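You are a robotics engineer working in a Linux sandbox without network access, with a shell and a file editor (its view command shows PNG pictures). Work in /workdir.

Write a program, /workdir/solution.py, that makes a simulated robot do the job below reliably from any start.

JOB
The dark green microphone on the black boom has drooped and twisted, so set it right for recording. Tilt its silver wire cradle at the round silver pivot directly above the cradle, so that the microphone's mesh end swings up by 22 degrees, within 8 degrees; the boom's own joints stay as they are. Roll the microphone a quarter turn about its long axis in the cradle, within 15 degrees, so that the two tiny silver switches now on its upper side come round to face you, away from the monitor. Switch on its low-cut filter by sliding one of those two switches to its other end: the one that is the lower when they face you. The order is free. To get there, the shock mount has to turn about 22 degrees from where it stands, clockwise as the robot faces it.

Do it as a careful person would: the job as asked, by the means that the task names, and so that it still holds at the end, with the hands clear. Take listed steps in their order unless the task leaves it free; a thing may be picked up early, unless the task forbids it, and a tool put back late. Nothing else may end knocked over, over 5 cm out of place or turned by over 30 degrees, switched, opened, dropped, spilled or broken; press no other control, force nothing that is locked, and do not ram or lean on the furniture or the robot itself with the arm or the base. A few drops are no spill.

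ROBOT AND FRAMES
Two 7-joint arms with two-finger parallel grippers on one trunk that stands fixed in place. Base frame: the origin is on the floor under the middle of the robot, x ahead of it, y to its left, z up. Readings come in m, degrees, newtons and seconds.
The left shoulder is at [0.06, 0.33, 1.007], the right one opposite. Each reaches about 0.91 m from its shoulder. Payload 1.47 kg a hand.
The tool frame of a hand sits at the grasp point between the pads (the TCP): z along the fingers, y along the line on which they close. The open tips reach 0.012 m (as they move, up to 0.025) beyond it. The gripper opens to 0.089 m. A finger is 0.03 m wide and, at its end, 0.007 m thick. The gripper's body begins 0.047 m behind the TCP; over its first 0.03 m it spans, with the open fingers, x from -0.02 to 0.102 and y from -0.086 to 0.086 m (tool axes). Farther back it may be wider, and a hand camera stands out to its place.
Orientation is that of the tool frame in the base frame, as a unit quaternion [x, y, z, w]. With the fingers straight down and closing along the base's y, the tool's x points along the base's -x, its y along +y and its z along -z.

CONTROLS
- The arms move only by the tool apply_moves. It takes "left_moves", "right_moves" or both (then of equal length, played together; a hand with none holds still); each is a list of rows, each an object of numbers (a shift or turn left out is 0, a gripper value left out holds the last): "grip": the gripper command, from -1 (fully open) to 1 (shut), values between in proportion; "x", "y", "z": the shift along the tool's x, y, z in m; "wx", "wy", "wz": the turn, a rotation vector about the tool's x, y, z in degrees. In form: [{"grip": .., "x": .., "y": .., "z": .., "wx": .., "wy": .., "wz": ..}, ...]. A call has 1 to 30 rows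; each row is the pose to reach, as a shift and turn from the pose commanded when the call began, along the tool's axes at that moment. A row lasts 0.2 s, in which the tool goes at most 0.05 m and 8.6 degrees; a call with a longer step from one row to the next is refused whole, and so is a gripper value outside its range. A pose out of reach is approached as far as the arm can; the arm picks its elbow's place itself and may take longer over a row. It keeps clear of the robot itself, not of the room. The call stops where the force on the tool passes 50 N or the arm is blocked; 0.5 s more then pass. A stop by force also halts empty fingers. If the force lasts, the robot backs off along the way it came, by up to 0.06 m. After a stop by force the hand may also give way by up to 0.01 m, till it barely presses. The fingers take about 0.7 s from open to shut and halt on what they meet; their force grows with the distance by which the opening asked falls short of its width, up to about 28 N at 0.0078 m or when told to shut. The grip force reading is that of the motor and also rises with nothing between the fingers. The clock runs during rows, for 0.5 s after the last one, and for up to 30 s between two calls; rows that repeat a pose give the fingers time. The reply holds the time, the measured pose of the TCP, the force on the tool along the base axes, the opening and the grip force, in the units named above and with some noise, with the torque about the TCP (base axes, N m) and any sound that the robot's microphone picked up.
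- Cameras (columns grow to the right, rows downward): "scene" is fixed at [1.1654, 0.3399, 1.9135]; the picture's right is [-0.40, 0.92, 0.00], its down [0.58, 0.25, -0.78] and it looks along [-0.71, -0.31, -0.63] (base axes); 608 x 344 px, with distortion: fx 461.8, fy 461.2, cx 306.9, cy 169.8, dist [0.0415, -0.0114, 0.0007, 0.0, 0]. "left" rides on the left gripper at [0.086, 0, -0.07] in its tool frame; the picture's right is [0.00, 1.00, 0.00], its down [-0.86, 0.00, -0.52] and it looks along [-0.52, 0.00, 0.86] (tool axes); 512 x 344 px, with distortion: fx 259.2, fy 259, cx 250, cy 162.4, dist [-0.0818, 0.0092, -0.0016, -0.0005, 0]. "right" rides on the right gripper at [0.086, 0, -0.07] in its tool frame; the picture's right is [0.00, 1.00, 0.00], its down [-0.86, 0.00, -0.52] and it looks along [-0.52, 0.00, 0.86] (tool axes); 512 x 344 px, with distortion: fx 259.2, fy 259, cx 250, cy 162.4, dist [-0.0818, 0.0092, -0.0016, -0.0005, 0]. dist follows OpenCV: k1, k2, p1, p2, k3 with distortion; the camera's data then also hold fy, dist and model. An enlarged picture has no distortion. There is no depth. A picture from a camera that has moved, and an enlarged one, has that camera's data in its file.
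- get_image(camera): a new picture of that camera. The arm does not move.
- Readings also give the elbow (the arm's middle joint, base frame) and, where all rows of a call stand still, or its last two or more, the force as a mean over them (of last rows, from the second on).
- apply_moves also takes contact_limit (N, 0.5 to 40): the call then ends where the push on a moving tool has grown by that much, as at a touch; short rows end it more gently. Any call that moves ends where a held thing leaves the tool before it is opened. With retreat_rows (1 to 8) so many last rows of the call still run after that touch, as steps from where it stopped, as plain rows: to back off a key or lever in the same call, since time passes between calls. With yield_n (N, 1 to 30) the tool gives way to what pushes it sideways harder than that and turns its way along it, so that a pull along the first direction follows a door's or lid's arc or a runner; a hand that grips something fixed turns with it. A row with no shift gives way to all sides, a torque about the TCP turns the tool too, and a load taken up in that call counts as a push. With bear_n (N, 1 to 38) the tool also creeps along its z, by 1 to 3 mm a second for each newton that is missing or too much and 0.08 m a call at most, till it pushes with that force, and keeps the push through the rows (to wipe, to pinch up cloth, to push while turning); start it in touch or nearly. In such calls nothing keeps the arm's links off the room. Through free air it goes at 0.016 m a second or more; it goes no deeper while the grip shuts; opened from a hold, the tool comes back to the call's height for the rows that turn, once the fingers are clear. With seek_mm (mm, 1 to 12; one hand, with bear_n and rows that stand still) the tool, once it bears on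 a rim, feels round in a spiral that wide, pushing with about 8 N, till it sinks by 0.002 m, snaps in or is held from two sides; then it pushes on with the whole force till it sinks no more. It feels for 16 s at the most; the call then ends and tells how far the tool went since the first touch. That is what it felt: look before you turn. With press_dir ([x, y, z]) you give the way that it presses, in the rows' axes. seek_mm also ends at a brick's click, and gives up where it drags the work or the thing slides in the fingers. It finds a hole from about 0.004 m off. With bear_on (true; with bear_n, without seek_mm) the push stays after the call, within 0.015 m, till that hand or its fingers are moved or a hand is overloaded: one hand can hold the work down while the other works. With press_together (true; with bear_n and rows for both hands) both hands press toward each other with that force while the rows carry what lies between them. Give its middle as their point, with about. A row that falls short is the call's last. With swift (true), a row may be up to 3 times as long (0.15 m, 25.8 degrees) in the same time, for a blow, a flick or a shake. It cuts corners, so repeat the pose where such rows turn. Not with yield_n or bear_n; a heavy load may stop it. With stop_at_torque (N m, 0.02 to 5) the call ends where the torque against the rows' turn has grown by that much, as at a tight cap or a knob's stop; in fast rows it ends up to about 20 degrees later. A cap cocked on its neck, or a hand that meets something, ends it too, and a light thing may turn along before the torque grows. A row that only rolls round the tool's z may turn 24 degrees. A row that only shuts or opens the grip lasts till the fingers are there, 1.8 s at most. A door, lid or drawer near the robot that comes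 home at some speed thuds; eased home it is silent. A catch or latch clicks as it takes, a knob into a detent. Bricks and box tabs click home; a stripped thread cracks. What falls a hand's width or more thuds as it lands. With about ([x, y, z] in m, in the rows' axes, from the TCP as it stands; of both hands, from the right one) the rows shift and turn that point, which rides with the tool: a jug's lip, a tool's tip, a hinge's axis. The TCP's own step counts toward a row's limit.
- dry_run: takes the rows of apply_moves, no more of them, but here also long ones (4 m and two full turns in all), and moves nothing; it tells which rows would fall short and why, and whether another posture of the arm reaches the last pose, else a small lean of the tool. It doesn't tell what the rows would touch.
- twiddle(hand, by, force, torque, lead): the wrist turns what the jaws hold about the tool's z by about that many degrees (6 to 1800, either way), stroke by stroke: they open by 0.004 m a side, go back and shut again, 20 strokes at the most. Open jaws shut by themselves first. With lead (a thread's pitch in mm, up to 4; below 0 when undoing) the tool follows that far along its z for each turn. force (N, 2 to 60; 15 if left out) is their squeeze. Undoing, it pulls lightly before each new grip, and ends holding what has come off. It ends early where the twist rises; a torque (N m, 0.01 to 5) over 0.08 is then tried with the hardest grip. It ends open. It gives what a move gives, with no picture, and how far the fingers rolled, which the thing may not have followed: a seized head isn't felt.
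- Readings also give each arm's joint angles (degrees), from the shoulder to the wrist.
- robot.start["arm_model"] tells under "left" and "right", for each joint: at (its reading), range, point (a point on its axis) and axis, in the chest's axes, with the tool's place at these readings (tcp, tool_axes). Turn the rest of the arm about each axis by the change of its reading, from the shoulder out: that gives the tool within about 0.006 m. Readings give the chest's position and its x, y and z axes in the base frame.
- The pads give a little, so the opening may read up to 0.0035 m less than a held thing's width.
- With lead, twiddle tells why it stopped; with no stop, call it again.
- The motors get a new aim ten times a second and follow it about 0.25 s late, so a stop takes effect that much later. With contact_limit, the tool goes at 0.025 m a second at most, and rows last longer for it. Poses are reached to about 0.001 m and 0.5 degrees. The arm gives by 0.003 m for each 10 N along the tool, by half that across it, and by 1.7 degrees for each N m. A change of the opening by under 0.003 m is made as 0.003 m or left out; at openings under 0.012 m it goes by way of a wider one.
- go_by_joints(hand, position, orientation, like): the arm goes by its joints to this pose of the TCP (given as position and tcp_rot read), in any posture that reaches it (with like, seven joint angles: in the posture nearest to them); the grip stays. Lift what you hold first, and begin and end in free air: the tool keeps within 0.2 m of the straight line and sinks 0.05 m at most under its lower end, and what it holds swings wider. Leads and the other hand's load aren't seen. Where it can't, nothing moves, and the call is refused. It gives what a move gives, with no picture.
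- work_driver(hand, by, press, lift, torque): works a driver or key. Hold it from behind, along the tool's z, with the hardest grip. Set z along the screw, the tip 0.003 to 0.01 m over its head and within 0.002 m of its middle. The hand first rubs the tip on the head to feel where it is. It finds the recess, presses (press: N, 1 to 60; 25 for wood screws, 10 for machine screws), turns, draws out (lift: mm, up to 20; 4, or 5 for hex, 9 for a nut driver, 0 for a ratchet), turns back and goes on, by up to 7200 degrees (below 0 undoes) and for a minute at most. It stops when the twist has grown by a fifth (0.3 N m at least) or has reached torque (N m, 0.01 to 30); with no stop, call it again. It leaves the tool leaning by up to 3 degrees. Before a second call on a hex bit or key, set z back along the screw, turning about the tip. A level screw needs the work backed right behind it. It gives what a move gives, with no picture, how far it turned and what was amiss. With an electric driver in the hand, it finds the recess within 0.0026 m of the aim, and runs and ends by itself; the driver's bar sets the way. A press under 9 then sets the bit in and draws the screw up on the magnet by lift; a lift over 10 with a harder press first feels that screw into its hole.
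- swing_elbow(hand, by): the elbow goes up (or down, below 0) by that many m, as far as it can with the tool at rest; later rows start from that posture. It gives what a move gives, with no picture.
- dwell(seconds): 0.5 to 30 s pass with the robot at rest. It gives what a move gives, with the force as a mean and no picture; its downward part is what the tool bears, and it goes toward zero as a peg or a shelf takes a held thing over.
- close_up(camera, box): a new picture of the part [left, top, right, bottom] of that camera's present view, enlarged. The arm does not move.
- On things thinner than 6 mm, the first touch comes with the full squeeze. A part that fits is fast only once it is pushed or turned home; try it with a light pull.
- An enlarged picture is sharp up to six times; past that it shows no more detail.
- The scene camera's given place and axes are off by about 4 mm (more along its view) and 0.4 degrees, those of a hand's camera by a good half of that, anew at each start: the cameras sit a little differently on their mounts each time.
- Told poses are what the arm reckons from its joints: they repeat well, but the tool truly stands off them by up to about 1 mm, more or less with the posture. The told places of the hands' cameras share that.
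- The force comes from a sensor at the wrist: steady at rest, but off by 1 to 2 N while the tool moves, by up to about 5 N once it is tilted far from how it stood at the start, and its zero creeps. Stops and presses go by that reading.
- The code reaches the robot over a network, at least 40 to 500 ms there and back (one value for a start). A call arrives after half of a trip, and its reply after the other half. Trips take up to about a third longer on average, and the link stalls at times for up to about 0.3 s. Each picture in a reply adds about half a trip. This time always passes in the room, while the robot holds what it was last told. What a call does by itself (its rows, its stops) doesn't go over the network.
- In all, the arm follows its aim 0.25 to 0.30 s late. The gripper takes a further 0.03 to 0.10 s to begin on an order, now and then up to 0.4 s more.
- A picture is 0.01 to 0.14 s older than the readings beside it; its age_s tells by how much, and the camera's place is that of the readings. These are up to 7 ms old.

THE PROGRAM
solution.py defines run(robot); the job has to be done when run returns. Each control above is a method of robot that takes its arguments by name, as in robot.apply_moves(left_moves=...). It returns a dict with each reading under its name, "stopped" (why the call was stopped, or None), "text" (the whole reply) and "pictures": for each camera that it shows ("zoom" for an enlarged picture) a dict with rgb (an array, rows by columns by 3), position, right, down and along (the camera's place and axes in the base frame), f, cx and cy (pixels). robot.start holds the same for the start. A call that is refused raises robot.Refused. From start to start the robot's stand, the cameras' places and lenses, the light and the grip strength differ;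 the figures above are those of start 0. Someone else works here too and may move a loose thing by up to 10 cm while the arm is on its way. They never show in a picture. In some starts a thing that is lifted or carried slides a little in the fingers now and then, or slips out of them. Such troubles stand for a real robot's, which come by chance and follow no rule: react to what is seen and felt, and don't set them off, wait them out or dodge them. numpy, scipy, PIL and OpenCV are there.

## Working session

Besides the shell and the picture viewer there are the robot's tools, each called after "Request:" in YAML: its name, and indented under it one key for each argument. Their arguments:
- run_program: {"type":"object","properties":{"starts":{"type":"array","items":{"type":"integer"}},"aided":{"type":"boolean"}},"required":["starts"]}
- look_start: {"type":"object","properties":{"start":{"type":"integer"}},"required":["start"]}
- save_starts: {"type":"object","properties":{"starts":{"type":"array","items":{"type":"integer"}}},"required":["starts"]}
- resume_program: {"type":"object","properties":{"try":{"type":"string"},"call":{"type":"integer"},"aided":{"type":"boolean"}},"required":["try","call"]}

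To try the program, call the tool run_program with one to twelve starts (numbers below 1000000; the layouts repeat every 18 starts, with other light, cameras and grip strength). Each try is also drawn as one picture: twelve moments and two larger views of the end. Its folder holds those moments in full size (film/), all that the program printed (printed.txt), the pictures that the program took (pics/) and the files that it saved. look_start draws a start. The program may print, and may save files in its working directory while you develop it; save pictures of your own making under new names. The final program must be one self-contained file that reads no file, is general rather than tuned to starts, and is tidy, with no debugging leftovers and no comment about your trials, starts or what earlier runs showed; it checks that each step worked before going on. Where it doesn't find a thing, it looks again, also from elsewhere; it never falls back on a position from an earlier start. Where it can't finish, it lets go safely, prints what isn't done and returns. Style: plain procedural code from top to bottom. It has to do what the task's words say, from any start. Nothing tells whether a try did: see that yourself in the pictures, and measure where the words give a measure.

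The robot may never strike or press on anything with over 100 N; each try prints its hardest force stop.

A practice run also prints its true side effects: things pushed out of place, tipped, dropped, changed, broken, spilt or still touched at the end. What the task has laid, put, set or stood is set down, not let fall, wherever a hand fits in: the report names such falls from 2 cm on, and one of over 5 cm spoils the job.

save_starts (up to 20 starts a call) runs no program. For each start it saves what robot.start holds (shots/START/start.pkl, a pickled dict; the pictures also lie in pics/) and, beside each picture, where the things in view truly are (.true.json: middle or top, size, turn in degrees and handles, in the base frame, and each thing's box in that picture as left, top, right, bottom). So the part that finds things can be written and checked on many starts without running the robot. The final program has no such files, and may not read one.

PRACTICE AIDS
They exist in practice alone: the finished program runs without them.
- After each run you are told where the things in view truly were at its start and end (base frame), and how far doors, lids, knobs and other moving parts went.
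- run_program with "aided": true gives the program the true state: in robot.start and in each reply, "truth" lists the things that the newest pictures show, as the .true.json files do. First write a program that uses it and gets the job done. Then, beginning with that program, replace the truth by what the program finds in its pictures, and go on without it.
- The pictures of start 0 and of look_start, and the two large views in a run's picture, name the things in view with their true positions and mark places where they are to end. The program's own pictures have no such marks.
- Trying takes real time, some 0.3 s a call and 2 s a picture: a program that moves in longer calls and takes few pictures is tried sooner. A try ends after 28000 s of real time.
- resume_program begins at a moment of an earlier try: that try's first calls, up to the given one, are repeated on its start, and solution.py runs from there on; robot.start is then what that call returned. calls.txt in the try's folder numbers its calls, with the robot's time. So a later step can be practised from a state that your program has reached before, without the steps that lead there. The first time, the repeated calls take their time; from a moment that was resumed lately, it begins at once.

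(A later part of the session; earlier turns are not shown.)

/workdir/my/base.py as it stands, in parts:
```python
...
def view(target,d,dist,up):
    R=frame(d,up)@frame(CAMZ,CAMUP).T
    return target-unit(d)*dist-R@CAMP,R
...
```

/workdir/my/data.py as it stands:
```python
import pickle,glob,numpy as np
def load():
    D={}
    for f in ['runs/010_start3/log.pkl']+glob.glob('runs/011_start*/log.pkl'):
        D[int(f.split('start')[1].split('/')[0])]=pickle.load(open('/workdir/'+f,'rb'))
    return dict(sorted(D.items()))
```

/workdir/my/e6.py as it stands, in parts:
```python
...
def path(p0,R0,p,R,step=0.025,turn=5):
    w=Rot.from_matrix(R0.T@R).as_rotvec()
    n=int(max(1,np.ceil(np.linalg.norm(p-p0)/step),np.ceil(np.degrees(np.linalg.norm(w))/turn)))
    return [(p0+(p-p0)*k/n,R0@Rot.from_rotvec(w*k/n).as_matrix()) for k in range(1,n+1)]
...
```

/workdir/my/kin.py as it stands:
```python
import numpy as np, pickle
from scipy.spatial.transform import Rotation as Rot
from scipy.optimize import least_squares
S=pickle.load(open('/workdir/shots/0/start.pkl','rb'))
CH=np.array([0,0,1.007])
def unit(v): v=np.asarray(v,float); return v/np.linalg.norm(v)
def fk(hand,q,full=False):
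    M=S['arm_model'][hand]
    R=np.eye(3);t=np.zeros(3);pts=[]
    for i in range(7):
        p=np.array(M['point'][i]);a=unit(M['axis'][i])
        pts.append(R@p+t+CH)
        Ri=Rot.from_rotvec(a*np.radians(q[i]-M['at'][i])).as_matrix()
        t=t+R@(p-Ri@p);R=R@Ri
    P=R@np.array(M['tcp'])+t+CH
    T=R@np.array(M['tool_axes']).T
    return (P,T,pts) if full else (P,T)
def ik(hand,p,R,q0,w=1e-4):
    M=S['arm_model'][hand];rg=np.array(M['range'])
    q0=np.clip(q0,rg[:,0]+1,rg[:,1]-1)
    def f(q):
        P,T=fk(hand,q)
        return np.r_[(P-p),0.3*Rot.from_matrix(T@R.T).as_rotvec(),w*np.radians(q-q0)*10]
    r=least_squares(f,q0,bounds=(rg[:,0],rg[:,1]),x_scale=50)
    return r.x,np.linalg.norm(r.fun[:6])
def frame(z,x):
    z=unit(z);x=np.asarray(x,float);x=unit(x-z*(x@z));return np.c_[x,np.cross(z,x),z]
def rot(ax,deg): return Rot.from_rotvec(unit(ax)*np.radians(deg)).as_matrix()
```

```bash
cd /workdir; cut -c1-150 runs/011_start1/printed.txt | sed -e "s/{.*//" | tail -8; python3 - <<'E'
import pickle
S=pickle.load(open('shots/0/start.pkl','rb'));print(S['text'][:600])
E
```

```text
C None err [ 0.4  0.6 -0.1] [-0.2 -0.  -0.2] [-79.   4. 116.  89. -22.  46. 156.] 0.0887 
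C None err [ 0.4 64.8 25.5] [32.4  0.  -0. ] [-100.    6.  140.   97.  -44.   40.  176.] 0.0887 
shut None err [ 0.3 34.9  6.9] [32.5  0.2 -0. ] [-101.   -2.  134.  100.  -39.   29.  175.] 0.0 
down None err [ 0.4 25.   3.3] [32.5  0.2 -0. ] [-102.   -5.  133.   99.  -35.   26.  172.] 0.0 
push None err [-0.1 23.3  9.4] [32.5  0.2 -0. ] [-102.   -6.  133.   98.  -32.   26.  169.] 0.0 
off None err [-0.3 30.8 10. ] [32.5  0.1 -0. ] [-100.   -3.  132.   99.  -36.   28.  172.] 0.0 
back None err [ 0.3 45.4 19. ] [32.5  0.1 -0. ] [-97.  -1. 132.  95. -37.  34. 172.] 0.0 
back None err [ 0.1 63.9 24.3] [32.4 -0.1 -0.1] [-94.   6. 135.  97. -45.  40. 176.] 0.0887 
clock: 0.0
left_position: [0.3273, 0.3303, 1.2301]
left_tcp_rot: [-0.001, 1.0, -0.001, 0.001]
left_ft_force: [0.0, 0.0, 0.0]
left_moment: [0.0, 0.0, 0.0]
left_width: 0.0888
left_grasp_force: 0.1
left_joint angles: [87.1, -51.3, -32.6, 96.9, -31.0, 125.1, -133.7]
left_elbow: [0.078, 0.532, 1.225]
right_position: [0.3269, -0.3304, 1.2291]
right_tcp_rot: [0.0, 1.0, 0.0, 0.0]
right_ft_force: [0.0, 0.0, 0.0]
right_moment: [0.0, 0.0, 0.0]
right_width: 0.0888
right_grasp_force: 0.1
right_joint angles: [60.4, -40.2, -28.5, 99.2, -20.1, 116.1, -151.2]
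right_elbow: [0.006, -0.4759, 1.26]
chest position:
```

```bash
cd /workdir; cat > my/main.py <<'E'
"""Sets the microphone right: rolls it, tilts its cradle up and slides its low-cut switch on.

The microphone is described by `origin` (on its long axis, level with the switches), `axis`
(toward the mesh), `face` (through the FRONT mark, midway between the switches) and `top`
(fixed to the cradle: where the switches pointed at first). A `turn` is an angle round the
axis, counted from `top` toward the robot. The left hand does the work. It is `flipped` when
its camera is on the cradle's side rather than the mesh's. Lengths in m, angles in degrees.
"""
import cv2
import numpy as np
from scipy import ndimage
from scipy.optimize import least_squares, minimize
from scipy.spatial.transform import Rotation

ROLL, TILT = 90.0, 22.0

# The microphone and its cradle.
RADIUS = 0.023
PLAIN_BODY = np.arange(-0.052, 0.0201, 0.001)   # the straight green stretch, from the origin
GREEN_MIDDLE = -0.028
GRIP_PLACE = -0.0305
PIVOT_BACK, PIVOT_OUT, PIVOT_TURN, PIVOT_SKEW = 0.171, 0.0654, 23.0, 0.054
SLOT_TURN, SLOT_LENGTH, SLOT_WIDTH = 24.3, 0.0112, 0.0042
PIN_RADIUS, PIN_HEIGHT, PIN_TRAVEL = 0.0018, 0.0045, 0.003
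MARKS = [  # along, turn, height, width, light (1) or dark (-1), weight
    (0.0177, 0, 0.0028, 30, 1, 2.0),            # FRONT
    (-0.0054, -SLOT_TURN, 0.0023, 22, 1, 1.0),  # the switches' labels
    (-0.0054, SLOT_TURN, 0.0023, 22, 1, 1.0),
    (0, -SLOT_TURN, SLOT_WIDTH, 28, -1, 0.7),   # their slots
    (0, SLOT_TURN, SLOT_WIDTH, 28, -1, 0.7),
    (0.0295, 0, 0.006, 60, -1, 1.0),            # the black ring under the mesh
]

# The robot.
TIP_REACH, TIP_HALF = 0.0232, 0.0062            # the shut fingertips
STAND_OFF = 0.125
SEARCH_MIDDLE = np.array([0.72, 0.0, 1.2])
LOOKOUTS = [  # places for the left and the right camera
    ([0.40, 0.30, 1.28], [0.38, -0.28, 1.33]),
    ([0.36, 0.22, 1.38], [0.36, -0.24, 1.22]),
    ([0.38, 0.36, 1.20], [0.34, -0.32, 1.42]),
]
LEFT_POSTURE = [100, 20, -80, 110, 50, 50, 105]


class Trouble(Exception):
    """A step did not go as it should."""


# ---------------------------------------------------------------- geometry

def unit(v):
    return np.asarray(v, float) / np.linalg.norm(v)


def square_to(v, axis):
    return unit(v - axis * np.dot(v, axis))


def rot(axis, degrees):
    return Rotation.from_rotvec(unit(axis) * np.radians(degrees)).as_matrix()


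def rotation_vector(R):
    return np.degrees(Rotation.from_matrix(R).as_rotvec())


def frame(z, x):
    z = unit(z)
    x = square_to(x, z)
    return np.c_[x, np.cross(z, x), z]


def angle_about(axis, a, b):
    a, b = square_to(a, axis), square_to(b, axis)
    return np.degrees(np.arctan2(np.cross(a, b) @ axis, a @ b))


def outward(mic, turn):
    return rot(mic["axis"], -turn) @ mic["top"]


def pivot_of(mic):
    """A point of the cradle's pivot, and the axis about which the mesh end swings up."""
    point = mic["origin"] - PIVOT_BACK * mic["axis"] + PIVOT_OUT * outward(mic, PIVOT_TURN)
    return point, unit(PIVOT_SKEW * mic["axis"] - outward(mic, PIVOT_TURN + 90))


def relate(origin, axis, face, first):
    """The microphone at this pose, with how far it has rolled and tilted since `first`."""
    hinge = pivot_of(first)[1]
    tilt = angle_about(hinge, first["axis"], axis)
    top = square_to(rot(hinge, tilt) @ first["top"], axis)
    return dict(origin=origin, axis=axis, face=face, top=top, tilt=tilt,
                roll=angle_about(-axis, top, face))


def tool_pose(mic, turn, along, away, flipped=False):
    """The pose whose fingers point at the microphone's axis from that side."""
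    out = outward(mic, turn)
    return (mic["origin"] + along * mic["axis"] + away * out,
            frame(-out, -mic["axis"] if flipped else mic["axis"]))


# ---------------------------------------------------------------- pictures

def project(pic, points):
    c = (points - pic["position"]) @ np.c_[pic["right"], pic["down"], pic["along"]]
    depth = np.maximum(c[..., 2], 1e-3)
    x, y = c[..., 0] / depth, c[..., 1] / depth
    if "dist" in pic:
        k1, k2, p1, p2, k3 = pic["dist"]
        r2 = np.minimum(x * x + y * y, 2.5)
        gain = 1 + r2 * (k1 + r2 * (k2 + r2 * k3))
        x, y = (x * gain + 2 * p1 * x * y + p2 * (r2 + 2 * x * x),
                y * gain + 2 * p2 * x * y + p1 * (r2 + 2 * y * y))
    return np.stack([x * pic["f"] + pic["cx"], y * pic.get("fy", pic["f"]) + pic["cy"]], -1)


def sample(image, places, outside=0.0):
    if image.ndim == 3:
        return np.stack([sample(image[..., k], places, outside) for k in range(3)], -1)
    return ndimage.map_coordinates(image, [places[..., 1], places[..., 0]], order=1, cval=outside)


def blur(image, sigma):
    return cv2.GaussianBlur(image.astype(np.float32), (0, 0), sigma)


def ramp(value, zero, one):
    return np.clip((value - zero) / (one - zero), 0, 1)


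def greenness(pic):
    r, g, b = np.moveaxis(np.log(blur(pic["rgb"], 1.0) + 4), -1, 0)
    return (ramp(g - r, 0.02, 0.09) * ramp(g - r, 0.5, 0.36)
            * ramp(b - g, -0.26, -0.16) * ramp(b - g, 0.26, 0.14)
            * ramp(np.exp(g), 22, 34) * ramp(np.exp(g), 215, 165))


def lightness(pic):
    return np.log(blur(pic["rgb"][..., 1], 0.7) + 6)


def facing(pic, point, axis):
    """The directions square to the axis: toward the camera, and across its view."""
    toward = square_to(pic["position"] - point, axis)
    return toward, np.cross(axis, toward)


def body_score(pic, green, middle, axis):
    """How well a body placed here covers the green of this picture, and no more than it."""
    toward, across = facing(pic, middle, axis)
    angles = np.radians(np.linspace(-50, 50, 5))[:, None]
    arc = np.cos(angles) * toward + np.sin(angles) * across
    spine = middle + np.linspace(-0.045, 0.045, 13)[:, None, None] * axis
    inside = spine + RADIUS * arc
    beside = spine + np.array([-0.031, -0.027, 0.027, 0.031])[:, None] * across
    beyond = np.array([middle + s * axis + r * arc for s, r in
                       ((0.054, RADIUS), (0.06, RADIUS), (-0.062, 0.014), (-0.07, 0.014))])
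    shares = [sample(green, project(pic, points)).mean() for points in (inside, beside, beyond)]
    return shares[0] - 0.6 * shares[1] - 0.3 * shares[2]


def find_body(pics):
    """The green body's rough origin and axis, from wide pictures taken from several places."""
    greens = [blur(greenness(pic), 1.0) for pic in pics]
    grid = np.moveaxis(np.mgrid[0.5:1.0:0.01, -0.45:0.45:0.01, 0.9:1.6:0.01], 0, -1)
    votes = np.prod([np.sqrt(sample(blur(green, 2.8), project(pic, grid)) + 0.01)
                     for pic, green in zip(pics, greens)], 0)
    votes = ndimage.gaussian_filter(votes, 1.2)
    peaks = votes == ndimage.maximum_filter(votes, 5)
    places = grid[peaks][np.argsort(-votes[peaks])[:8]]
    ways = [0.05 * np.array([np.cos(a) * np.cos(e), np.sin(a) * np.cos(e), -np.sin(e)])
            for e in np.radians([10, 35, 60, 80]) for a in np.radians(np.arange(0, 360, 30))]

    def cost(v):
        return -np.mean([body_score(pic, green, v[:3], unit(v[3:]))
                         for pic, green in zip(pics, greens)])

    fits = []
    for place in places:
        guess = min((np.r_[place, way] for way in ways), key=cost)
        simplex = guess + 0.01 * np.r_[np.zeros((1, 6)), np.eye(6)]
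        fits.append(minimize(cost, guess, method="Nelder-Mead", options=dict(
            initial_simplex=simplex, xatol=5e-4, fatol=1e-3, maxfev=400)))
    best = min(fits, key=lambda fit: fit.fun)
    if best.fun > -0.45:
        raise Trouble("the green microphone is not to be seen")
    axis = unit(best.x[3:]) * (1 if best.x[5] < 0 else -1)      # the mesh end hangs lower
    return best.x[:3] - GREEN_MIDDLE * axis, axis


def outline(pic, origin, axis, reach, lean):
    """The body's two long edges in a close picture, each as two points on its rays.

    They are sought within `reach` of where they are expected, at slopes of up to `lean`.
    """
    toward, across = facing(pic, origin, axis)
    half = RADIUS / np.sqrt(1 - (RADIUS / ((pic["position"] - origin) @ toward)) ** 2)
    middle, along = origin + PLAIN_BODY.mean() * axis, PLAIN_BODY - PLAIN_BODY.mean()
    step = 0.0002
    offsets, slopes = np.arange(-0.05, 0.05, step), np.arange(-lean, lean + 1e-6, 0.004)
    places = project(pic, middle + along[:, None, None] * axis + offsets[:, None] * across)
    strip = np.sqrt(sample(blur(pic["rgb"], 0.8), places, np.nan) + 8)
    grey = strip.mean(-1, keepdims=True)
    strip = np.concatenate([grey, 2.5 * (strip - grey)], -1)
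    sideways, lengthways = (np.linalg.norm(ndimage.gaussian_filter(strip, (1, 1.5, 0), order), axis=-1)
                            for order in ((0, 1, 0), (1, 0, 0)))
    edge = np.nan_to_num(np.maximum(sideways * 0.001 / step - lengthways, 0))

    columns = np.arange(len(offsets)) + slopes[:, None, None] * along[:, None] / step
    lines = np.stack(np.broadcast_arrays(columns, np.arange(len(along))[:, None]), -1)
    strength = sample(edge / (edge + 0.7), lines).mean(1)
    green = np.cumsum(sample(sample(greenness(pic), places) - 0.4, lines).mean(1), 1) * step / RADIUS
    peaks = strength == ndimage.maximum_filter(strength, 5)
    sides = [sorted(map(tuple, np.argwhere(peaks & (abs(offsets - side * half) < reach))),
                    key=lambda peak: -strength[peak])[:25] for side in (-1, 1)]
    if not all(sides):
        raise Trouble("the microphone's outline is not to be seen")

    def score(pair):
        a, b = pair
        return (strength[a] + strength[b] + 0.4 * (green[b] - green[a])
                - 0.1 * ((offsets[b[1]] - offsets[a[1]] - 2 * half) / 0.003) ** 2
                - 0.1 * ((slopes[b[0]] - slopes[a[0]]) / 0.04) ** 2)

    edges = []
    for i, j in max(((a, b) for a in sides[0] for b in sides[1]), key=score):
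        rows, cols = slice(max(i - 3, 0), i + 4), slice(j - 3, j + 4)
        weight = np.maximum(strength[rows, cols] - 0.9 * strength[i, j], 0) + 1e-9
        offset = np.average(offsets[cols], weights=weight.sum(0))
        slope = np.average(slopes[rows], weights=weight.sum(1))
        edges.append([middle + s * axis + (offset + slope * s) * across for s in along[[0, -1]]])
    return np.array(edges)


def fit_axis(pics, outlines, origin, axis, calibrate):
    """The axis that fits all outlines, the camera's sideways shift, and the worst misfit.

    The shift shows only between flipped and unflipped pictures, so it is 0 unless `calibrate`.
    """
    a, b = facing(pics[0], origin, axis)
    planes = []
    for pic, edges in zip(pics, outlines):
        for p, q in edges:
            normal = unit(np.cross(p - pic["position"], q - pic["position"]))
            planes.append((pic, normal * np.sign(normal @ (edges.mean((0, 1)) - p))))

    def line(v):
        return origin + v[0] * a + v[1] * b, unit(axis + (v[2] * a + v[3] * b) / 0.04)

    def misfits(v):
        point, way = line(v)
        gaps = [(point + s * way - pic["position"] - calibrate * v[4] * pic["right"]) @ normal
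                for pic, normal in planes for s in PLAIN_BODY[[0, -1]]]
        return 1000 * np.r_[np.array(gaps) - RADIUS - v[5], 0.1 * v[4], 0.3 * v[5]]

    fit = least_squares(misfits, np.zeros(6), x_scale=0.001)
    return (*line(fit.x), fit.x[4], abs(fit.fun).max() / 1000)


def box_mean(image, size, rim=None):
    """The mean in a box round each pixel, less the mean in a rim round that box."""
    size = np.round(size).astype(int) | 1
    inner = ndimage.uniform_filter(image, size, mode="constant")
    if rim is None:
        return inner
    wide = size + 2 * np.array(rim)
    outer = ndimage.uniform_filter(image, wide, mode="constant")
    return inner - (outer * wide.prod() - inner * size.prod()) / (wide.prod() - size.prod())


def read_marks(pic, origin, axis):
    """Matches the lettering, slots and ring on the unrolled body: score, origin and face."""
    toward, across = facing(pic, origin, axis)
    step = np.array([0.00025, 0.75])
    along, turns = np.arange(-0.04, 0.06, step[0]), np.arange(-110, 110.1, step[1])
    arc = np.cos(np.radians(turns))[:, None] * toward + np.sin(np.radians(turns))[:, None] * across
    skin = sample(lightness(pic), project(pic, origin + along[:, None, None] * axis + RADIUS * arc), np.nan)
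    seen = np.isfinite(skin) * ramp(abs(turns), 68, 55)
    skin = np.nan_to_num(skin, nan=np.nanmedian(skin))
    skin -= ndimage.median_filter(skin, (121, 1))
    shades = {1: ramp(skin, 0, 0.7) * seen, -1: ramp(skin, 0, -0.3) * seen}
    match = np.zeros_like(skin)
    for s, turn, height, width, shade, weight in MARKS:
        mark = box_mean(shades[shade], (height, width) / step, (8, 6) if height < 0.005 else None)
        match += weight * ndimage.shift(mark, (-s, -turn) / step, order=1)
    match = ndimage.gaussian_filter(match, 1.5)
    i, j = np.unravel_index(match.argmax(), match.shape)
    return match[i, j], origin + along[i] * axis, arc[j]


def read_pin(pic, mic):
    """How far the low-cut pin stands from its slot's middle, counted toward the other switch."""
    out = outward(mic, mic["roll"] + SLOT_TURN)
    step = 0.0001
    span = np.arange(-0.014, 0.014, step)
    plane = mic["origin"] + span[:, None, None] * mic["axis"] + span[:, None] * np.cross(mic["axis"], out)
    light = lightness(pic)
    low, high = (sample(light, project(pic, plane + (RADIUS + height) * out), np.median(light))
                 for height in (0, PIN_HEIGHT))
    low, high = (layer - np.median(layer, 0) for layer in (low, high))
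    slot = box_mean(ramp(low, -0.05, -0.3), (SLOT_WIDTH / step, SLOT_LENGTH / step), (6, 6))
    row, middle = np.unravel_index(slot.argmax(), slot.shape)
    radii = np.hypot(*np.mgrid[-28:29, -28:29]) * step
    disc, rim = radii < PIN_RADIUS, (radii >= PIN_RADIUS) & (radii < 1.5 * PIN_RADIUS)
    pin = cv2.filter2D(ramp(high, 0, 0.8), -1, disc / disc.sum() - rim / rim.sum())
    pin *= (abs(span - span[row]) < 0.0012)[:, None] * (abs(span - span[middle]) < SLOT_LENGTH / 2)
    place = np.unravel_index(pin.argmax(), pin.shape)[1]
    if slot.max() < 0.3 or pin.max() < 0.2:
        raise Trouble("the low-cut switch is not to be seen")
    return span[place] - span[middle]


# ---------------------------------------------------------------- the arms

def measured_pose(reply, side="left"):
    return (np.array(reply[side + "_position"], float),
            Rotation.from_quat(reply[side + "_tcp_rot"]).as_matrix())


def camera_mount(start, side):
    """A hand camera's place and axes (right, down, along) in its tool frame."""
    p, R = measured_pose(start, side)
    pic = start["pictures"][side]
    return R.T @ (pic["position"] - p), R.T @ np.c_[pic["right"], pic["down"], pic["along"]]


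def lookout_pose(start, side, place, up):
    offset, axes = camera_mount(start, side)
    R = frame(SEARCH_MIDDLE - place, np.array(up)) @ frame(axes[:, 2], -axes[:, 1]).T
    return place - R @ offset, R


def swing_to(robot, side, pose, like=None):
    extra = {} if like is None else {"like": [float(angle) for angle in like]}
    return robot.go_by_joints(hand=side, position=pose[0].tolist(),
                              orientation=Rotation.from_matrix(pose[1]).as_quat().tolist(), **extra)


def follow(robot, hand, poses, grip=None):
    """Takes the left hand through the poses and checks that it arrives."""
    for k in range(0, len(poses), 30):
        p0, R0 = hand["pose"]
        rows = [dict(zip(("x", "y", "z", "wx", "wy", "wz"),
                         np.r_[R0.T @ (p - p0), rotation_vector(R0.T @ R)].tolist()))
                for p, R in poses[k:k + 30]]
        if grip is not None:
            rows[0]["grip"] = grip
        reply = hand["reply"] = robot.apply_moves(left_moves=rows)
        p, R = hand["pose"] = poses[k:k + 30][-1]
        reached = measured_pose(reply)
        short = (np.linalg.norm(reached[0] - p) > 0.006
                 or np.linalg.norm(rotation_vector(R.T @ reached[1])) > 4)
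        if reply["stopped"] or short:
            hand["pose"] = reached
            raise Trouble("the hand stopped short (%s)" % (reply["stopped"] or "out of reach"))
    return reply


def move(robot, hand, pose, grip=None, step=0.025):
    """Takes the left hand straight to the pose."""
    (p0, R0), (p, R) = hand["pose"], pose
    turn = Rotation.from_matrix(R0.T @ R).as_rotvec()
    count = int(max(np.linalg.norm(p - p0) / step, np.degrees(np.linalg.norm(turn)) / 6)) + 1
    poses = [(p0 + (p - p0) * share, R0 @ Rotation.from_rotvec(turn * share).as_matrix())
             for share in np.linspace(0, 1, count + 1)[1:]]
    return follow(robot, hand, poses + [pose], grip)


def set_grip(robot, hand, grip):
    return follow(robot, hand, [hand["pose"]], grip)


def stand_off(robot, hand, mic, turn, flipped=False):
    """Brings the hand to face the body from that side, clear of it."""
    p, R = tool_pose(mic, turn, 0.02 if flipped else -0.02, STAND_OFF, flipped)
    if hand["pose"][1][:, 0] @ R[:, 0] < 0:
        # The half turn goes the way in which the last joint has room; the joint's axis is the tool's -z.
        if flipped:
            way = np.sign(hand["reply"]["left_joint angles"][6])
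        else:
            way = -np.sign(hand["reply"]["left_joint angles"][6] + 180)
        move(robot, hand, (hand["pose"][0], hand["pose"][1] @ rot([0, 0, 1], 110 * way)))
    move(robot, hand, (p, R))


def close_up(robot, hand, points):
    """An enlarged picture from the left camera that holds all the points."""
    p, R = measured_pose(hand["reply"])
    offset, axes = camera_mount(robot.start, "left")
    camera = dict(robot.start["pictures"]["left"], position=p + R @ offset,
                  **dict(zip(("right", "down", "along"), (R @ axes).T)))
    places = project(camera, np.array(points))
    size = camera["rgb"].shape[1::-1]
    box = np.r_[np.clip(places.min(0), 0, size), np.clip(places.max(0), 0, size)]
    pic = dict(robot.close_up(camera="left", box=[int(edge) for edge in box])["pictures"]["zoom"])
    pic["position"] = pic["position"] + hand["camera_shift"] * pic["right"]
    return pic


def withdraw(robot, hand):
    """Lets go, and backs the open hand away along its fingers."""
    if hand["reply"]["left_width"] > 0.02:
        set_grip(robot, hand, -1)
    p, R = hand["pose"]
    move(robot, hand, (p - 0.1 * R[:, 2], R))
    set_grip(robot, hand, -1)


# ---------------------------------------------------------------- the job

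def locate(robot, hand, lookout):
    """Finds the microphone roughly, with the scene camera and both hands' cameras."""
    start = robot.start
    pics = [robot.get_image(camera="scene")["pictures"]["scene"]]
    swing_to(robot, "right", lookout_pose(start, "right", lookout[1], [0, 0, -1]))
    pics.append(robot.get_image(camera="right")["pictures"]["right"])
    swing_to(robot, "right", measured_pose(start, "right"), start["right_joint angles"])
    pose = lookout_pose(start, "left", lookout[0], [0, 0.4, -1])
    hand["reply"], hand["pose"] = swing_to(robot, "left", pose, LEFT_POSTURE), pose
    pics.append(robot.get_image(camera="left")["pictures"]["left"])
    return find_body(pics)


def survey(robot, hand, mic, views):
    """Measures the origin, axis and face from close pictures, taken at (turn, flipped)."""
    origin, axis = mic["origin"], mic["axis"]
    pics = []
    for turn, flipped in views:
        stand_off(robot, hand, mic, turn, flipped)
        R = hand["pose"][1]
        pics.append(close_up(robot, hand, [origin + s * axis + y * R[:, 1] - z * R[:, 2] for s in (-0.07, 0.045)
                                           for y in (-0.04, 0.04) for z in (0, RADIUS)]))
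    calibrate = len({flipped for _, flipped in views}) > 1
    for reach, lean in ((0.016, 0.22), (0.006, 0.06)):
        outlines = [outline(pic, origin, axis, reach, lean) for pic in pics]
        origin, axis, shift, misfit = fit_axis(pics, outlines, origin, axis, calibrate)
        for pic in pics:
            pic["position"] = pic["position"] + shift * pic["right"]
        hand["camera_shift"] += shift
        marks = [mark for mark in (read_marks(pic, origin, axis) for pic in pics) if mark[0] > 2.4]
        if not marks:
            raise Trouble("the switches are not to be seen")
        origin = np.mean([mark[1] for mark in marks], 0)
    if misfit > 0.001:
        raise Trouble("the pictures of the microphone disagree")
    return origin, axis, unit(sum(mark[2] for mark in marks))


def views_for(mic):
    """From where to survey: once tilted, square to the low-cut switch, for which the hand flips."""
    if mic["tilt"] > TILT / 2:
        return [(72, True), (ROLL + SLOT_TURN, True)]
    return [(45, False), (68, False)]


def take_hold(robot, hand, mic, turn):
    move(robot, hand, tool_pose(mic, turn, GRIP_PLACE, 0))
    if abs(set_grip(robot, hand, 1)["left_width"] - 2 * RADIUS) > 0.006:
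        raise Trouble("the fingers did not close on the microphone's body")


def back_off(robot, hand):
    p, R = hand["pose"]
    move(robot, hand, (p - STAND_OFF * R[:, 2], R))


def roll(robot, hand, mic, by):
    """Rolls the microphone in short strokes, taking a new grip for each."""
    strokes = int(abs(by) / 24) + 1
    begin, end = 56 - by / strokes / 2, 56 + by / strokes / 2
    stand_off(robot, hand, mic, begin)
    for _ in range(strokes):
        take_hold(robot, hand, mic, begin)
        turns = np.r_[np.linspace(begin, end, 9)[1:], end]
        follow(robot, hand, [tool_pose(mic, turn, GRIP_PLACE, 0) for turn in turns])
        set_grip(robot, hand, -1)
    back_off(robot, hand)
    return dict(mic, face=rot(mic["axis"], -by) @ mic["face"], roll=mic["roll"] + by)


def tilt(robot, hand, mic, by):
    """Carries the microphone round the cradle's pivot.

    The wrist's turn leads the arc a little, so that the pivot gives way and the boom does not.
    """
    point, hinge = pivot_of(mic)
    stand_off(robot, hand, mic, 70)
    take_hold(robot, hand, mic, 70)
    p, R = hand["pose"]
    sweep, lead = by + np.copysign(1.3, by), np.copysign(1.5, by)
    arc = [(point + rot(hinge, sweep * k / 12) @ (p - point), rot(hinge, sweep * k / 12 + lead * min(k, 2)) @ R)
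           for k in range(1, 13)]
    follow(robot, hand, arc + arc[-1:])
    move(robot, hand, (arc[-1][0], rot(hinge, sweep) @ R))
    set_grip(robot, hand, -1)
    back_off(robot, hand)
    swing = rot(hinge, by)
    return dict(mic, origin=point + swing @ (mic["origin"] - point), tilt=mic["tilt"] + by,
                **{name: swing @ mic[name] for name in ("axis", "face", "top")})


def look_at_pin(robot, hand, mic):
    middle = mic["origin"] + RADIUS * outward(mic, mic["roll"] + SLOT_TURN)
    R = hand["pose"][1]
    return read_pin(close_up(robot, hand, [middle + 0.016 * (i * R[:, 0] + j * R[:, 1])
                                           for i in (-1, 1) for j in (-1, 1)]), mic)


def slide_switch(robot, hand, mic, clearance):
    """Pushes the lower switch up its slot with the shut fingertips, till it clicks."""
    turn = mic["roll"] + SLOT_TURN
    stand_off(robot, hand, mic, turn, True)
    touch, R = tool_pose(mic, turn, 0, RADIUS + TIP_REACH, True)
    up = np.cross(mic["axis"], outward(mic, turn))

    def tips_at(pin, height):
        return touch + (pin - PIN_RADIUS - TIP_HALF) * up - height * R[:, 2], R

    set_grip(robot, hand, 1)
    move(robot, hand, tips_at(-PIN_TRAVEL - 0.005, 0.018))
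    move(robot, hand, tips_at(-PIN_TRAVEL - 0.005, clearance), step=0.006)
    for pin in PIN_TRAVEL + np.arange(-0.001, 0.003, 0.0012):
        if "click" in move(robot, hand, tips_at(pin, clearance), step=0.0025)["text"]:
            break
    move(robot, hand, tips_at(pin - 0.003, 0.012), step=0.006)
    move(robot, hand, tips_at(pin - 0.003, 0.06))
    set_grip(robot, hand, -1)


def set_right(robot, hand, job, lookout):
    """Measures, does the first step that is still open, and so on till none is left."""
    origin, axis = locate(robot, hand, lookout)
    if "first" in job:
        mic = relate(origin, axis, job["first"]["face"], job["first"])
    else:
        upper = dict(origin=origin, axis=axis, top=square_to([0, 0, 1], axis))
        origin, axis, face = survey(robot, hand, upper, [(35, False), (12, True), (12, False)])
        mic = job["first"] = dict(origin=origin, axis=axis, face=face, top=face, tilt=0.0, roll=0.0)

    pushes = 0
    for _ in range(12):
        mic = relate(*survey(robot, hand, mic, views_for(mic)), job["first"])
        job["rolling the microphone"] = abs(ROLL - mic["roll"]) < 7
        job["tilting the cradle"] = abs(TILT - mic["tilt"]) < 3.5
        if not job["rolling the microphone"]:
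            mic = roll(robot, hand, mic, ROLL - mic["roll"])
        elif not job["tilting the cradle"]:
            mic = tilt(robot, hand, mic, TILT - mic["tilt"])
        else:
            job["switching the low-cut filter on"] = look_at_pin(robot, hand, mic) > PIN_TRAVEL - 0.0007
            if job["switching the low-cut filter on"]:
                return
            slide_switch(robot, hand, mic, max(0.0012 - 0.001 * pushes, -0.001))
            pushes += 1
    raise Trouble("the microphone does not follow the hand")


def run(robot):
    steps = ("rolling the microphone", "tilting the cradle", "switching the low-cut filter on")
    job = dict.fromkeys(steps, False)
    hand = dict(reply=robot.start, pose=measured_pose(robot.start), camera_shift=0.0)
    for lookout in LOOKOUTS:
        try:
            set_right(robot, hand, job, np.array(lookout))
        except (Trouble, robot.Refused) as trouble:
            print("Trouble:", trouble)
        try:
            withdraw(robot, hand)
        except (Trouble, robot.Refused) as trouble:
            print("Trouble in drawing back:", trouble)
        if all(job[step] for step in steps):
            print("Done.")
            return
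    print("Not done:", "; ".join(step for step in steps if not job[step]))
E
cat > my/dev.py <<'E'

# ======== dev instrumentation
import pickle
np.set_printoptions(precision=1,suppress=True,linewidth=200)
LOG=[];TR={}
class Proxy:
    def __init__(s,r): s.r=r;s.start=r.start;s.Refused=r.Refused
    def __getattr__(s,n):
        f=getattr(s.r,n)
        def g(**k):
            x=f(**k)
            for t in x.get('truth',[]): TR[t['name']]=t
            if x.get('pictures'): LOG.append((n,x['pictures'],dict(TR),{a:b for a,b in x.items() if a.startswith('left_')}))
            return x
        return g
def now(): return ' '.join('%s=%g'%(k[:3]+k[-2:],t['now']*(1000 if 'switch' in k else 1)) for k,t in TR.items() if 'now' in t and k[:4]!='back')
def wrap(name,after):
    f=globals()[name]
    def g(*a,**k):
        r=f(*a,**k);after(a,r);return r
    globals()[name]=g
def a_survey(a,r):
    s=''
    if 'microphone' in TR:
        T=TR['microphone'];m=unit(T['axis']);e=r[0]-np.array(T['pivot'])-0.0885*m;R=a[1]['pose'][1]
        s='err(tool) %s'%(R.T@e*1000)
    print('survey',s,'shift %.1f'%(a[1]['camera_shift']*1000),'J',np.round(a[1]['reply']['left_joint angles']).astype(int),now())
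wrap('survey',a_survey)
wrap('relate',lambda a,r:print('   roll %.1f tilt %.1f'%(r['roll'],r['tilt'])))
wrap('read_pin',lambda a,r:(LOG.append(('pin',a[0],a[1],dict(TR))),print('   pin %.2f'%(r*1000))))
MIS=[]
wrap('fit_axis',lambda a,r:MIS.append(r[3]*1000))
def a_move(a,r):
    if r['left_width']<0.01 and 'low cut switch' in TR: print('     mv',TR['low cut switch']['now']*1000,'click' in r['text'],end=';')
wrap('move',a_move)
J7=[]
wrap('follow',lambda a,r:J7.append(r['left_joint angles'][6]))
_run=run
def run(robot):
    try: _run(Proxy(robot))
    finally:
        print('misfit',np.array(MIS),'J7',min(J7),max(J7));pickle.dump(LOG,open('log.pkl','wb'))
E
python3 - <<'E'
import sys;sys.path.insert(0,'my')
import numpy as np,pickle
from kin import *
q=np.array([14,24,18,82,-17,14,164.]);p,R=fk('left',q);q2=q.copy();q2[6]-=30;p2,R2=fk('left',q2)
print(np.degrees(Rot.from_matrix(R.T@R2).as_rotvec()),p2-p)
E
```

```text
[ 3.82497303e-05 -4.04997145e-05  3.00000000e+01] [-9.72742221e-06  9.98540406e-06 -2.45655928e-05]
```

```bash
cd /workdir; python3 - <<'E'
s=open('my/main.py').read()
a=s.index("        # The half turn goes the way");b=s.index("    move(robot, hand, (p, R))\n\n\ndef close_up")
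s=s[:a]+"""        # Flip the way in which the wrist has room, and come back the same way.
        move(robot, hand, (p, R @ rot([0, 0, 1], -90 if flipped else 90)))
"""+s[b:]
open('my/main.py','w').write(s)
E
cat my/main.py my/dev.py > solution.py
cat > my/t5.py <<'E'
import sys,time;sys.path.insert(0,'my')
from data import *;from main import *
np.set_printoptions(precision=2,suppress=True,linewidth=170)
D=load();rng=np.random.default_rng(0)
for k,L in D.items():
    for ids in ((4,6),(7,8),(9,10)):
        if k in (1,4,7) and ids[0]==9: continue
        T=L[ids[0]][2]['microphone'];Q=np.array(T['pivot']);m=unit(T['axis'])
        pics=[L[i][1]['zoom'] for i in ids];out=[]
        for rep in range(3):
            o=Q+0.0885*m+unit(rng.normal(size=3))*0.01;mm=rot(np.cross(m,rng.normal(size=3)),8)@m
            for reach,lean in ((0.016,0.22),(0.006,0.06)):
                ol=[outline(p,o,mm,reach,lean) for p in pics]
                o,mm,sh,mis=fit_axis(pics,ol,o,mm,False)
                mk=[x for x in (read_marks(p,o,mm) for p in pics) if x[0]>2.4]
                if mk:o=np.mean([x[1] for x in mk],0)
            e=o-Q-0.0885*m;n,tt=facing(pics[0],o,m)
            out.append('%s %.1f mis %.2f mk %d'%(np.array([e@n,e@tt])*1000,np.degrees(np.arccos(mm@m)),mis*1000,len(mk)))
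        print(k,ids,' | '.join(out))
    if k not in (1,4,7):
        f=unit(sum(x[2] for x in mk));mic=dict(origin=o,axis=mm,top=f,roll=0)
        for i in (11,12):
            try: print('   pin %.2f'%(read_pin(L[i][1]['zoom'],mic)*1000),L[i][2]['low cut switch']['now'])
            except Trouble as t: print(t)
E
time python3 my/t5.py
```

```text
1 (4, 6) [ 0.33 -0.91] 0.1 mis 0.07 mk 1 | [ 0.45 -0.85] 0.2 mis 0.05 mk 1 | [ 0.46 -0.85] 0.3 mis 0.05 mk 1
1 (7, 8) [ 0.24 -0.6 ] 0.2 mis 0.08 mk 2 | [ 0.24 -0.6 ] 0.2 mis 0.07 mk 2 | [ 0.22 -0.58] 0.3 mis 0.09 mk 2
2 (4, 6) [ 0.56 -1.24] 0.3 mis 0.13 mk 1 | [ 0.6  -1.24] 0.4 mis 0.13 mk 1 | [ 0.69 -1.19] 0.7 mis 0.12 mk 1
2 (7, 8) [ 1.09 -1.14] 0.2 mis 0.20 mk 2 | [ 1.1  -1.13] 0.3 mis 0.20 mk 2 | [ 1.1  -1.15] 0.2 mis 0.19 mk 2
2 (9, 10) [ 0.8  -0.98] 0.1 mis 0.28 mk 2 | [ 0.81 -0.97] 0.1 mis 0.21 mk 2 | [ 0.81 -0.98] 0.1 mis 0.22 mk 2
   pin -2.70 -0.003
   pin 1.50 0.0014
3 (4, 6) [ 0.97 -0.48] 0.6 mis 0.07 mk 1 | [ 0.94 -0.49] 0.5 mis 0.08 mk 1 | [ 1.02 -0.44] 0.7 mis 0.07 mk 1
3 (7, 8) [ 0.62 -0.64] 0.3 mis 0.12 mk 2 | [ 0.63 -0.64] 0.3 mis 0.12 mk 2 | [ 0.61 -0.63] 0.4 mis 0.13 mk 2
3 (9, 10) [ 0.93 -0.52] 0.1 mis 0.17 mk 2 | [ 0.92 -0.53] 0.2 mis 0.18 mk 2 | [ 0.94 -0.52] 0.1 mis 0.17 mk 2
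   pin -2.90 -0.003
   pin 3.10 0.003
4 (4, 6) [ 1.64 -0.94] 0.4 mis 0.10 mk 1 | [ 1.78 -0.84] 0.9 mis 0.14 mk 1 | [ 1.69 -0.92] 0.5 mis 0.09 mk 1
4 (7, 8) [ 0.19 -0.62] 0.4 mis 0.29 mk 2 | [ 0.13 -0.64] 0.3 mis 0.21 mk 2 | [ 0.15 -0.6 ] 0.2 mis 0.30 mk 2
5 (4, 6) [0.13 1.69] 0.7 mis 0.12 mk 1 | [0.14 1.68] 0.7 mis 0.06 mk 1 | [0.11 1.67] 0.6 mis 0.06 mk 1
5 (7, 8) [1.58 1.74] 0.3 mis 0.19 mk 2 | [1.51 1.75] 0.3 mis 0.13 mk 2 | [1.5  1.77] 0.3 mis 0.17 mk 2
5 (9, 10) [0.8  2.16] 0.3 mis 0.11 mk 2 | [0.78 2.16] 0.4 mis 0.15 mk 2 | [0.8  2.16] 0.3 mis 0.16 mk 2
   pin -2.90 -0.003
   pin 3.30 0.003
6 (4, 6) [ 1.9 -1.2] 0.6 mis 0.17 mk 1 | [ 1.9  -1.19] 0.6 mis 0.17 mk 1 | [ 1.91 -1.2 ] 0.7 mis 0.16 mk 1
6 (7, 8) [ 0.01 -1.42] 0.4 mis 0.31 mk 2 | [ 0.02 -1.44] 0.4 mis 0.25 mk 2 | [ 0.04 -1.44] 0.3 mis 0.28 mk 2
6 (9, 10) [ 0.7  -0.94] 0.3 mis 0.35 mk 2 | [ 0.71 -0.94] 0.3 mis 0.34 mk 2 | [ 0.74 -0.95] 0.4 mis 0.34 mk 2
   pin -2.90 -0.003
   pin 3.30 0.003
7 (4, 6) [ 1.63 -2.91] 0.5 mis 0.11 mk 1 | [ 1.65 -2.87] 0.6 mis 0.20 mk 1 | [ 1.66 -2.88] 0.6 mis 0.10 mk 1
7 (7, 8) [ 0.1  -3.31] 0.5 mis 0.17 mk 2 | [ 0.13 -3.31] 0.5 mis 0.22 mk 2 | [ 0.13 -3.33] 0.4 mis 0.16 mk 2
8 (4, 6) [ 4.23 -0.74] 0.5 mis 0.21 mk 1 | [ 4.23 -0.75] 0.4 mis 0.24 mk 1 | [ 4.23 -0.74] 0.4 mis 0.24 mk 1
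8 (7, 8) [ 2.55 -2.61] 0.0 mis 0.21 mk 2 | [ 2.54 -2.6 ] 0.1 mis 0.27 mk 2 | [ 2.54 -2.59] 0.1 mis 0.27 mk 2
8 (9, 10) [ 0.44 -0.56] 0.2 mis 0.29 mk 2 | [ 0.42 -0.55] 0.1 mis 0.29 mk 2 | [ 0.4  -0.56] 0.1 mis 0.30 mk 2
   pin -3.00 -0.003
   pin 3.20 0.003
11 (4, 6) [ 1.35 -1.09] 0.7 mis 0.17 mk 1 | [ 1.37 -1.09] 0.7 mis 0.17 mk 1 | [ 1.35 -1.08] 0.9 mis 0.12 mk 1
11 (7, 8) [ 0.74 -0.45] 0.1 mis 0.25 mk 2 | [ 0.78 -0.48] 0.2 mis 0.21 mk 2 | [ 0.76 -0.49] 0.3 mis 0.17 mk 2
11 (9, 10) [ 0.45 -0.26] 0.0 mis 0.29 mk 2 | [ 0.42 -0.24] 0.1 mis 0.34 mk 2 | [ 0.46 -0.25] 0.1 mis 0.34 mk 2
   pin -2.70 -0.003
   pin 3.20 0.003
13 (4, 6) [0.25 1.13] 0.9 mis 0.07 mk 1 | [0.22 1.14] 0.8 mis 0.07 mk 1 | [0.21 1.12] 0.8 mis 0.08 mk 1
13 (7, 8) [0.45 0.98] 0.4 mis 0.07 mk 2 | [0.51 0.97] 0.3 mis 0.10 mk 2 | [0.46 0.98] 0.4 mis 0.09 mk 2
13 (9, 10) [0.66 2.54] 0.5 mis 0.15 mk 2 | [0.64 2.54] 0.6 mis 0.18 mk 2 | [0.67 2.54] 0.5 mis 0.18 mk 2
   pin -2.90 -0.003
   pin 3.10 0.003
14 (4, 6) [ 1.63 -2.62] 0.7 mis 0.12 mk 1 | [ 1.66 -2.59] 0.9 mis 0.17 mk 1 | [ 1.55 -2.68] 0.5 mis 0.14 mk 1
14 (7, 8) [ 0.86 -2.66] 0.5 mis 0.31 mk 2 | [ 0.9  -2.69] 0.5 mis 0.33 mk 2 | [ 0.84 -2.67] 0.4 mis 0.31 mk 2
14 (9, 10) [ 1.22 -1.72] 0.5 mis 0.39 mk 2 | [ 1.25 -1.74] 0.5 mis 0.45 mk 2 | [ 1.23 -1.73] 0.4 mis 0.50 mk 2
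   pin -2.60 -0.003
   pin 3.20 0.003
15 (4, 6) [-0.17  1.66] 0.4 mis 0.08 mk 1 | [-0.11  1.68] 0.6 mis 0.08 mk 1 | [-0.08  1.67] 0.8 mis 0.08 mk 1
15 (7, 8) [0.8  2.05] 0.4 mis 0.16 mk 2 | [0.82 2.06] 0.4 mis 0.19 mk 2 | [0.82 2.05] 0.3 mis 0.16 mk 2
15 (9, 10) [2.91 1.29] 0.4 mis 0.06 mk 2 | [2.89 1.3 ] 0.3 mis 0.06 mk 2 | [2.92 1.3 ] 0.4 mis 0.06 mk 2
   pin -2.90 -0.003
   pin 3.20 0.003
16 (4, 6) [-0.33  0.23] 0.9 mis 0.09 mk 1 | [-0.34  0.25] 0.9 mis 0.08 mk 1 | [-0.26  0.25] 1.2 mis 0.10 mk 1
16 (7, 8) [0.93 0.43] 0.6 mis 0.16 mk 2 | [0.88 0.46] 0.3 mis 0.15 mk 2 | [0.89 0.45] 0.4 mis 0.15 mk 2
16 (9, 10) [-0.28  1.13] 0.5 mis 0.23 mk 2 | [-0.3   1.14] 0.5 mis 0.23 mk 2 | [-0.3   1.14] 0.5 mis 0.23 mk 2
   pin -2.90 -0.003
   pin 3.20 0.003
real	2m1.533s
user	1m55.833s
sys	0m5.834s
```

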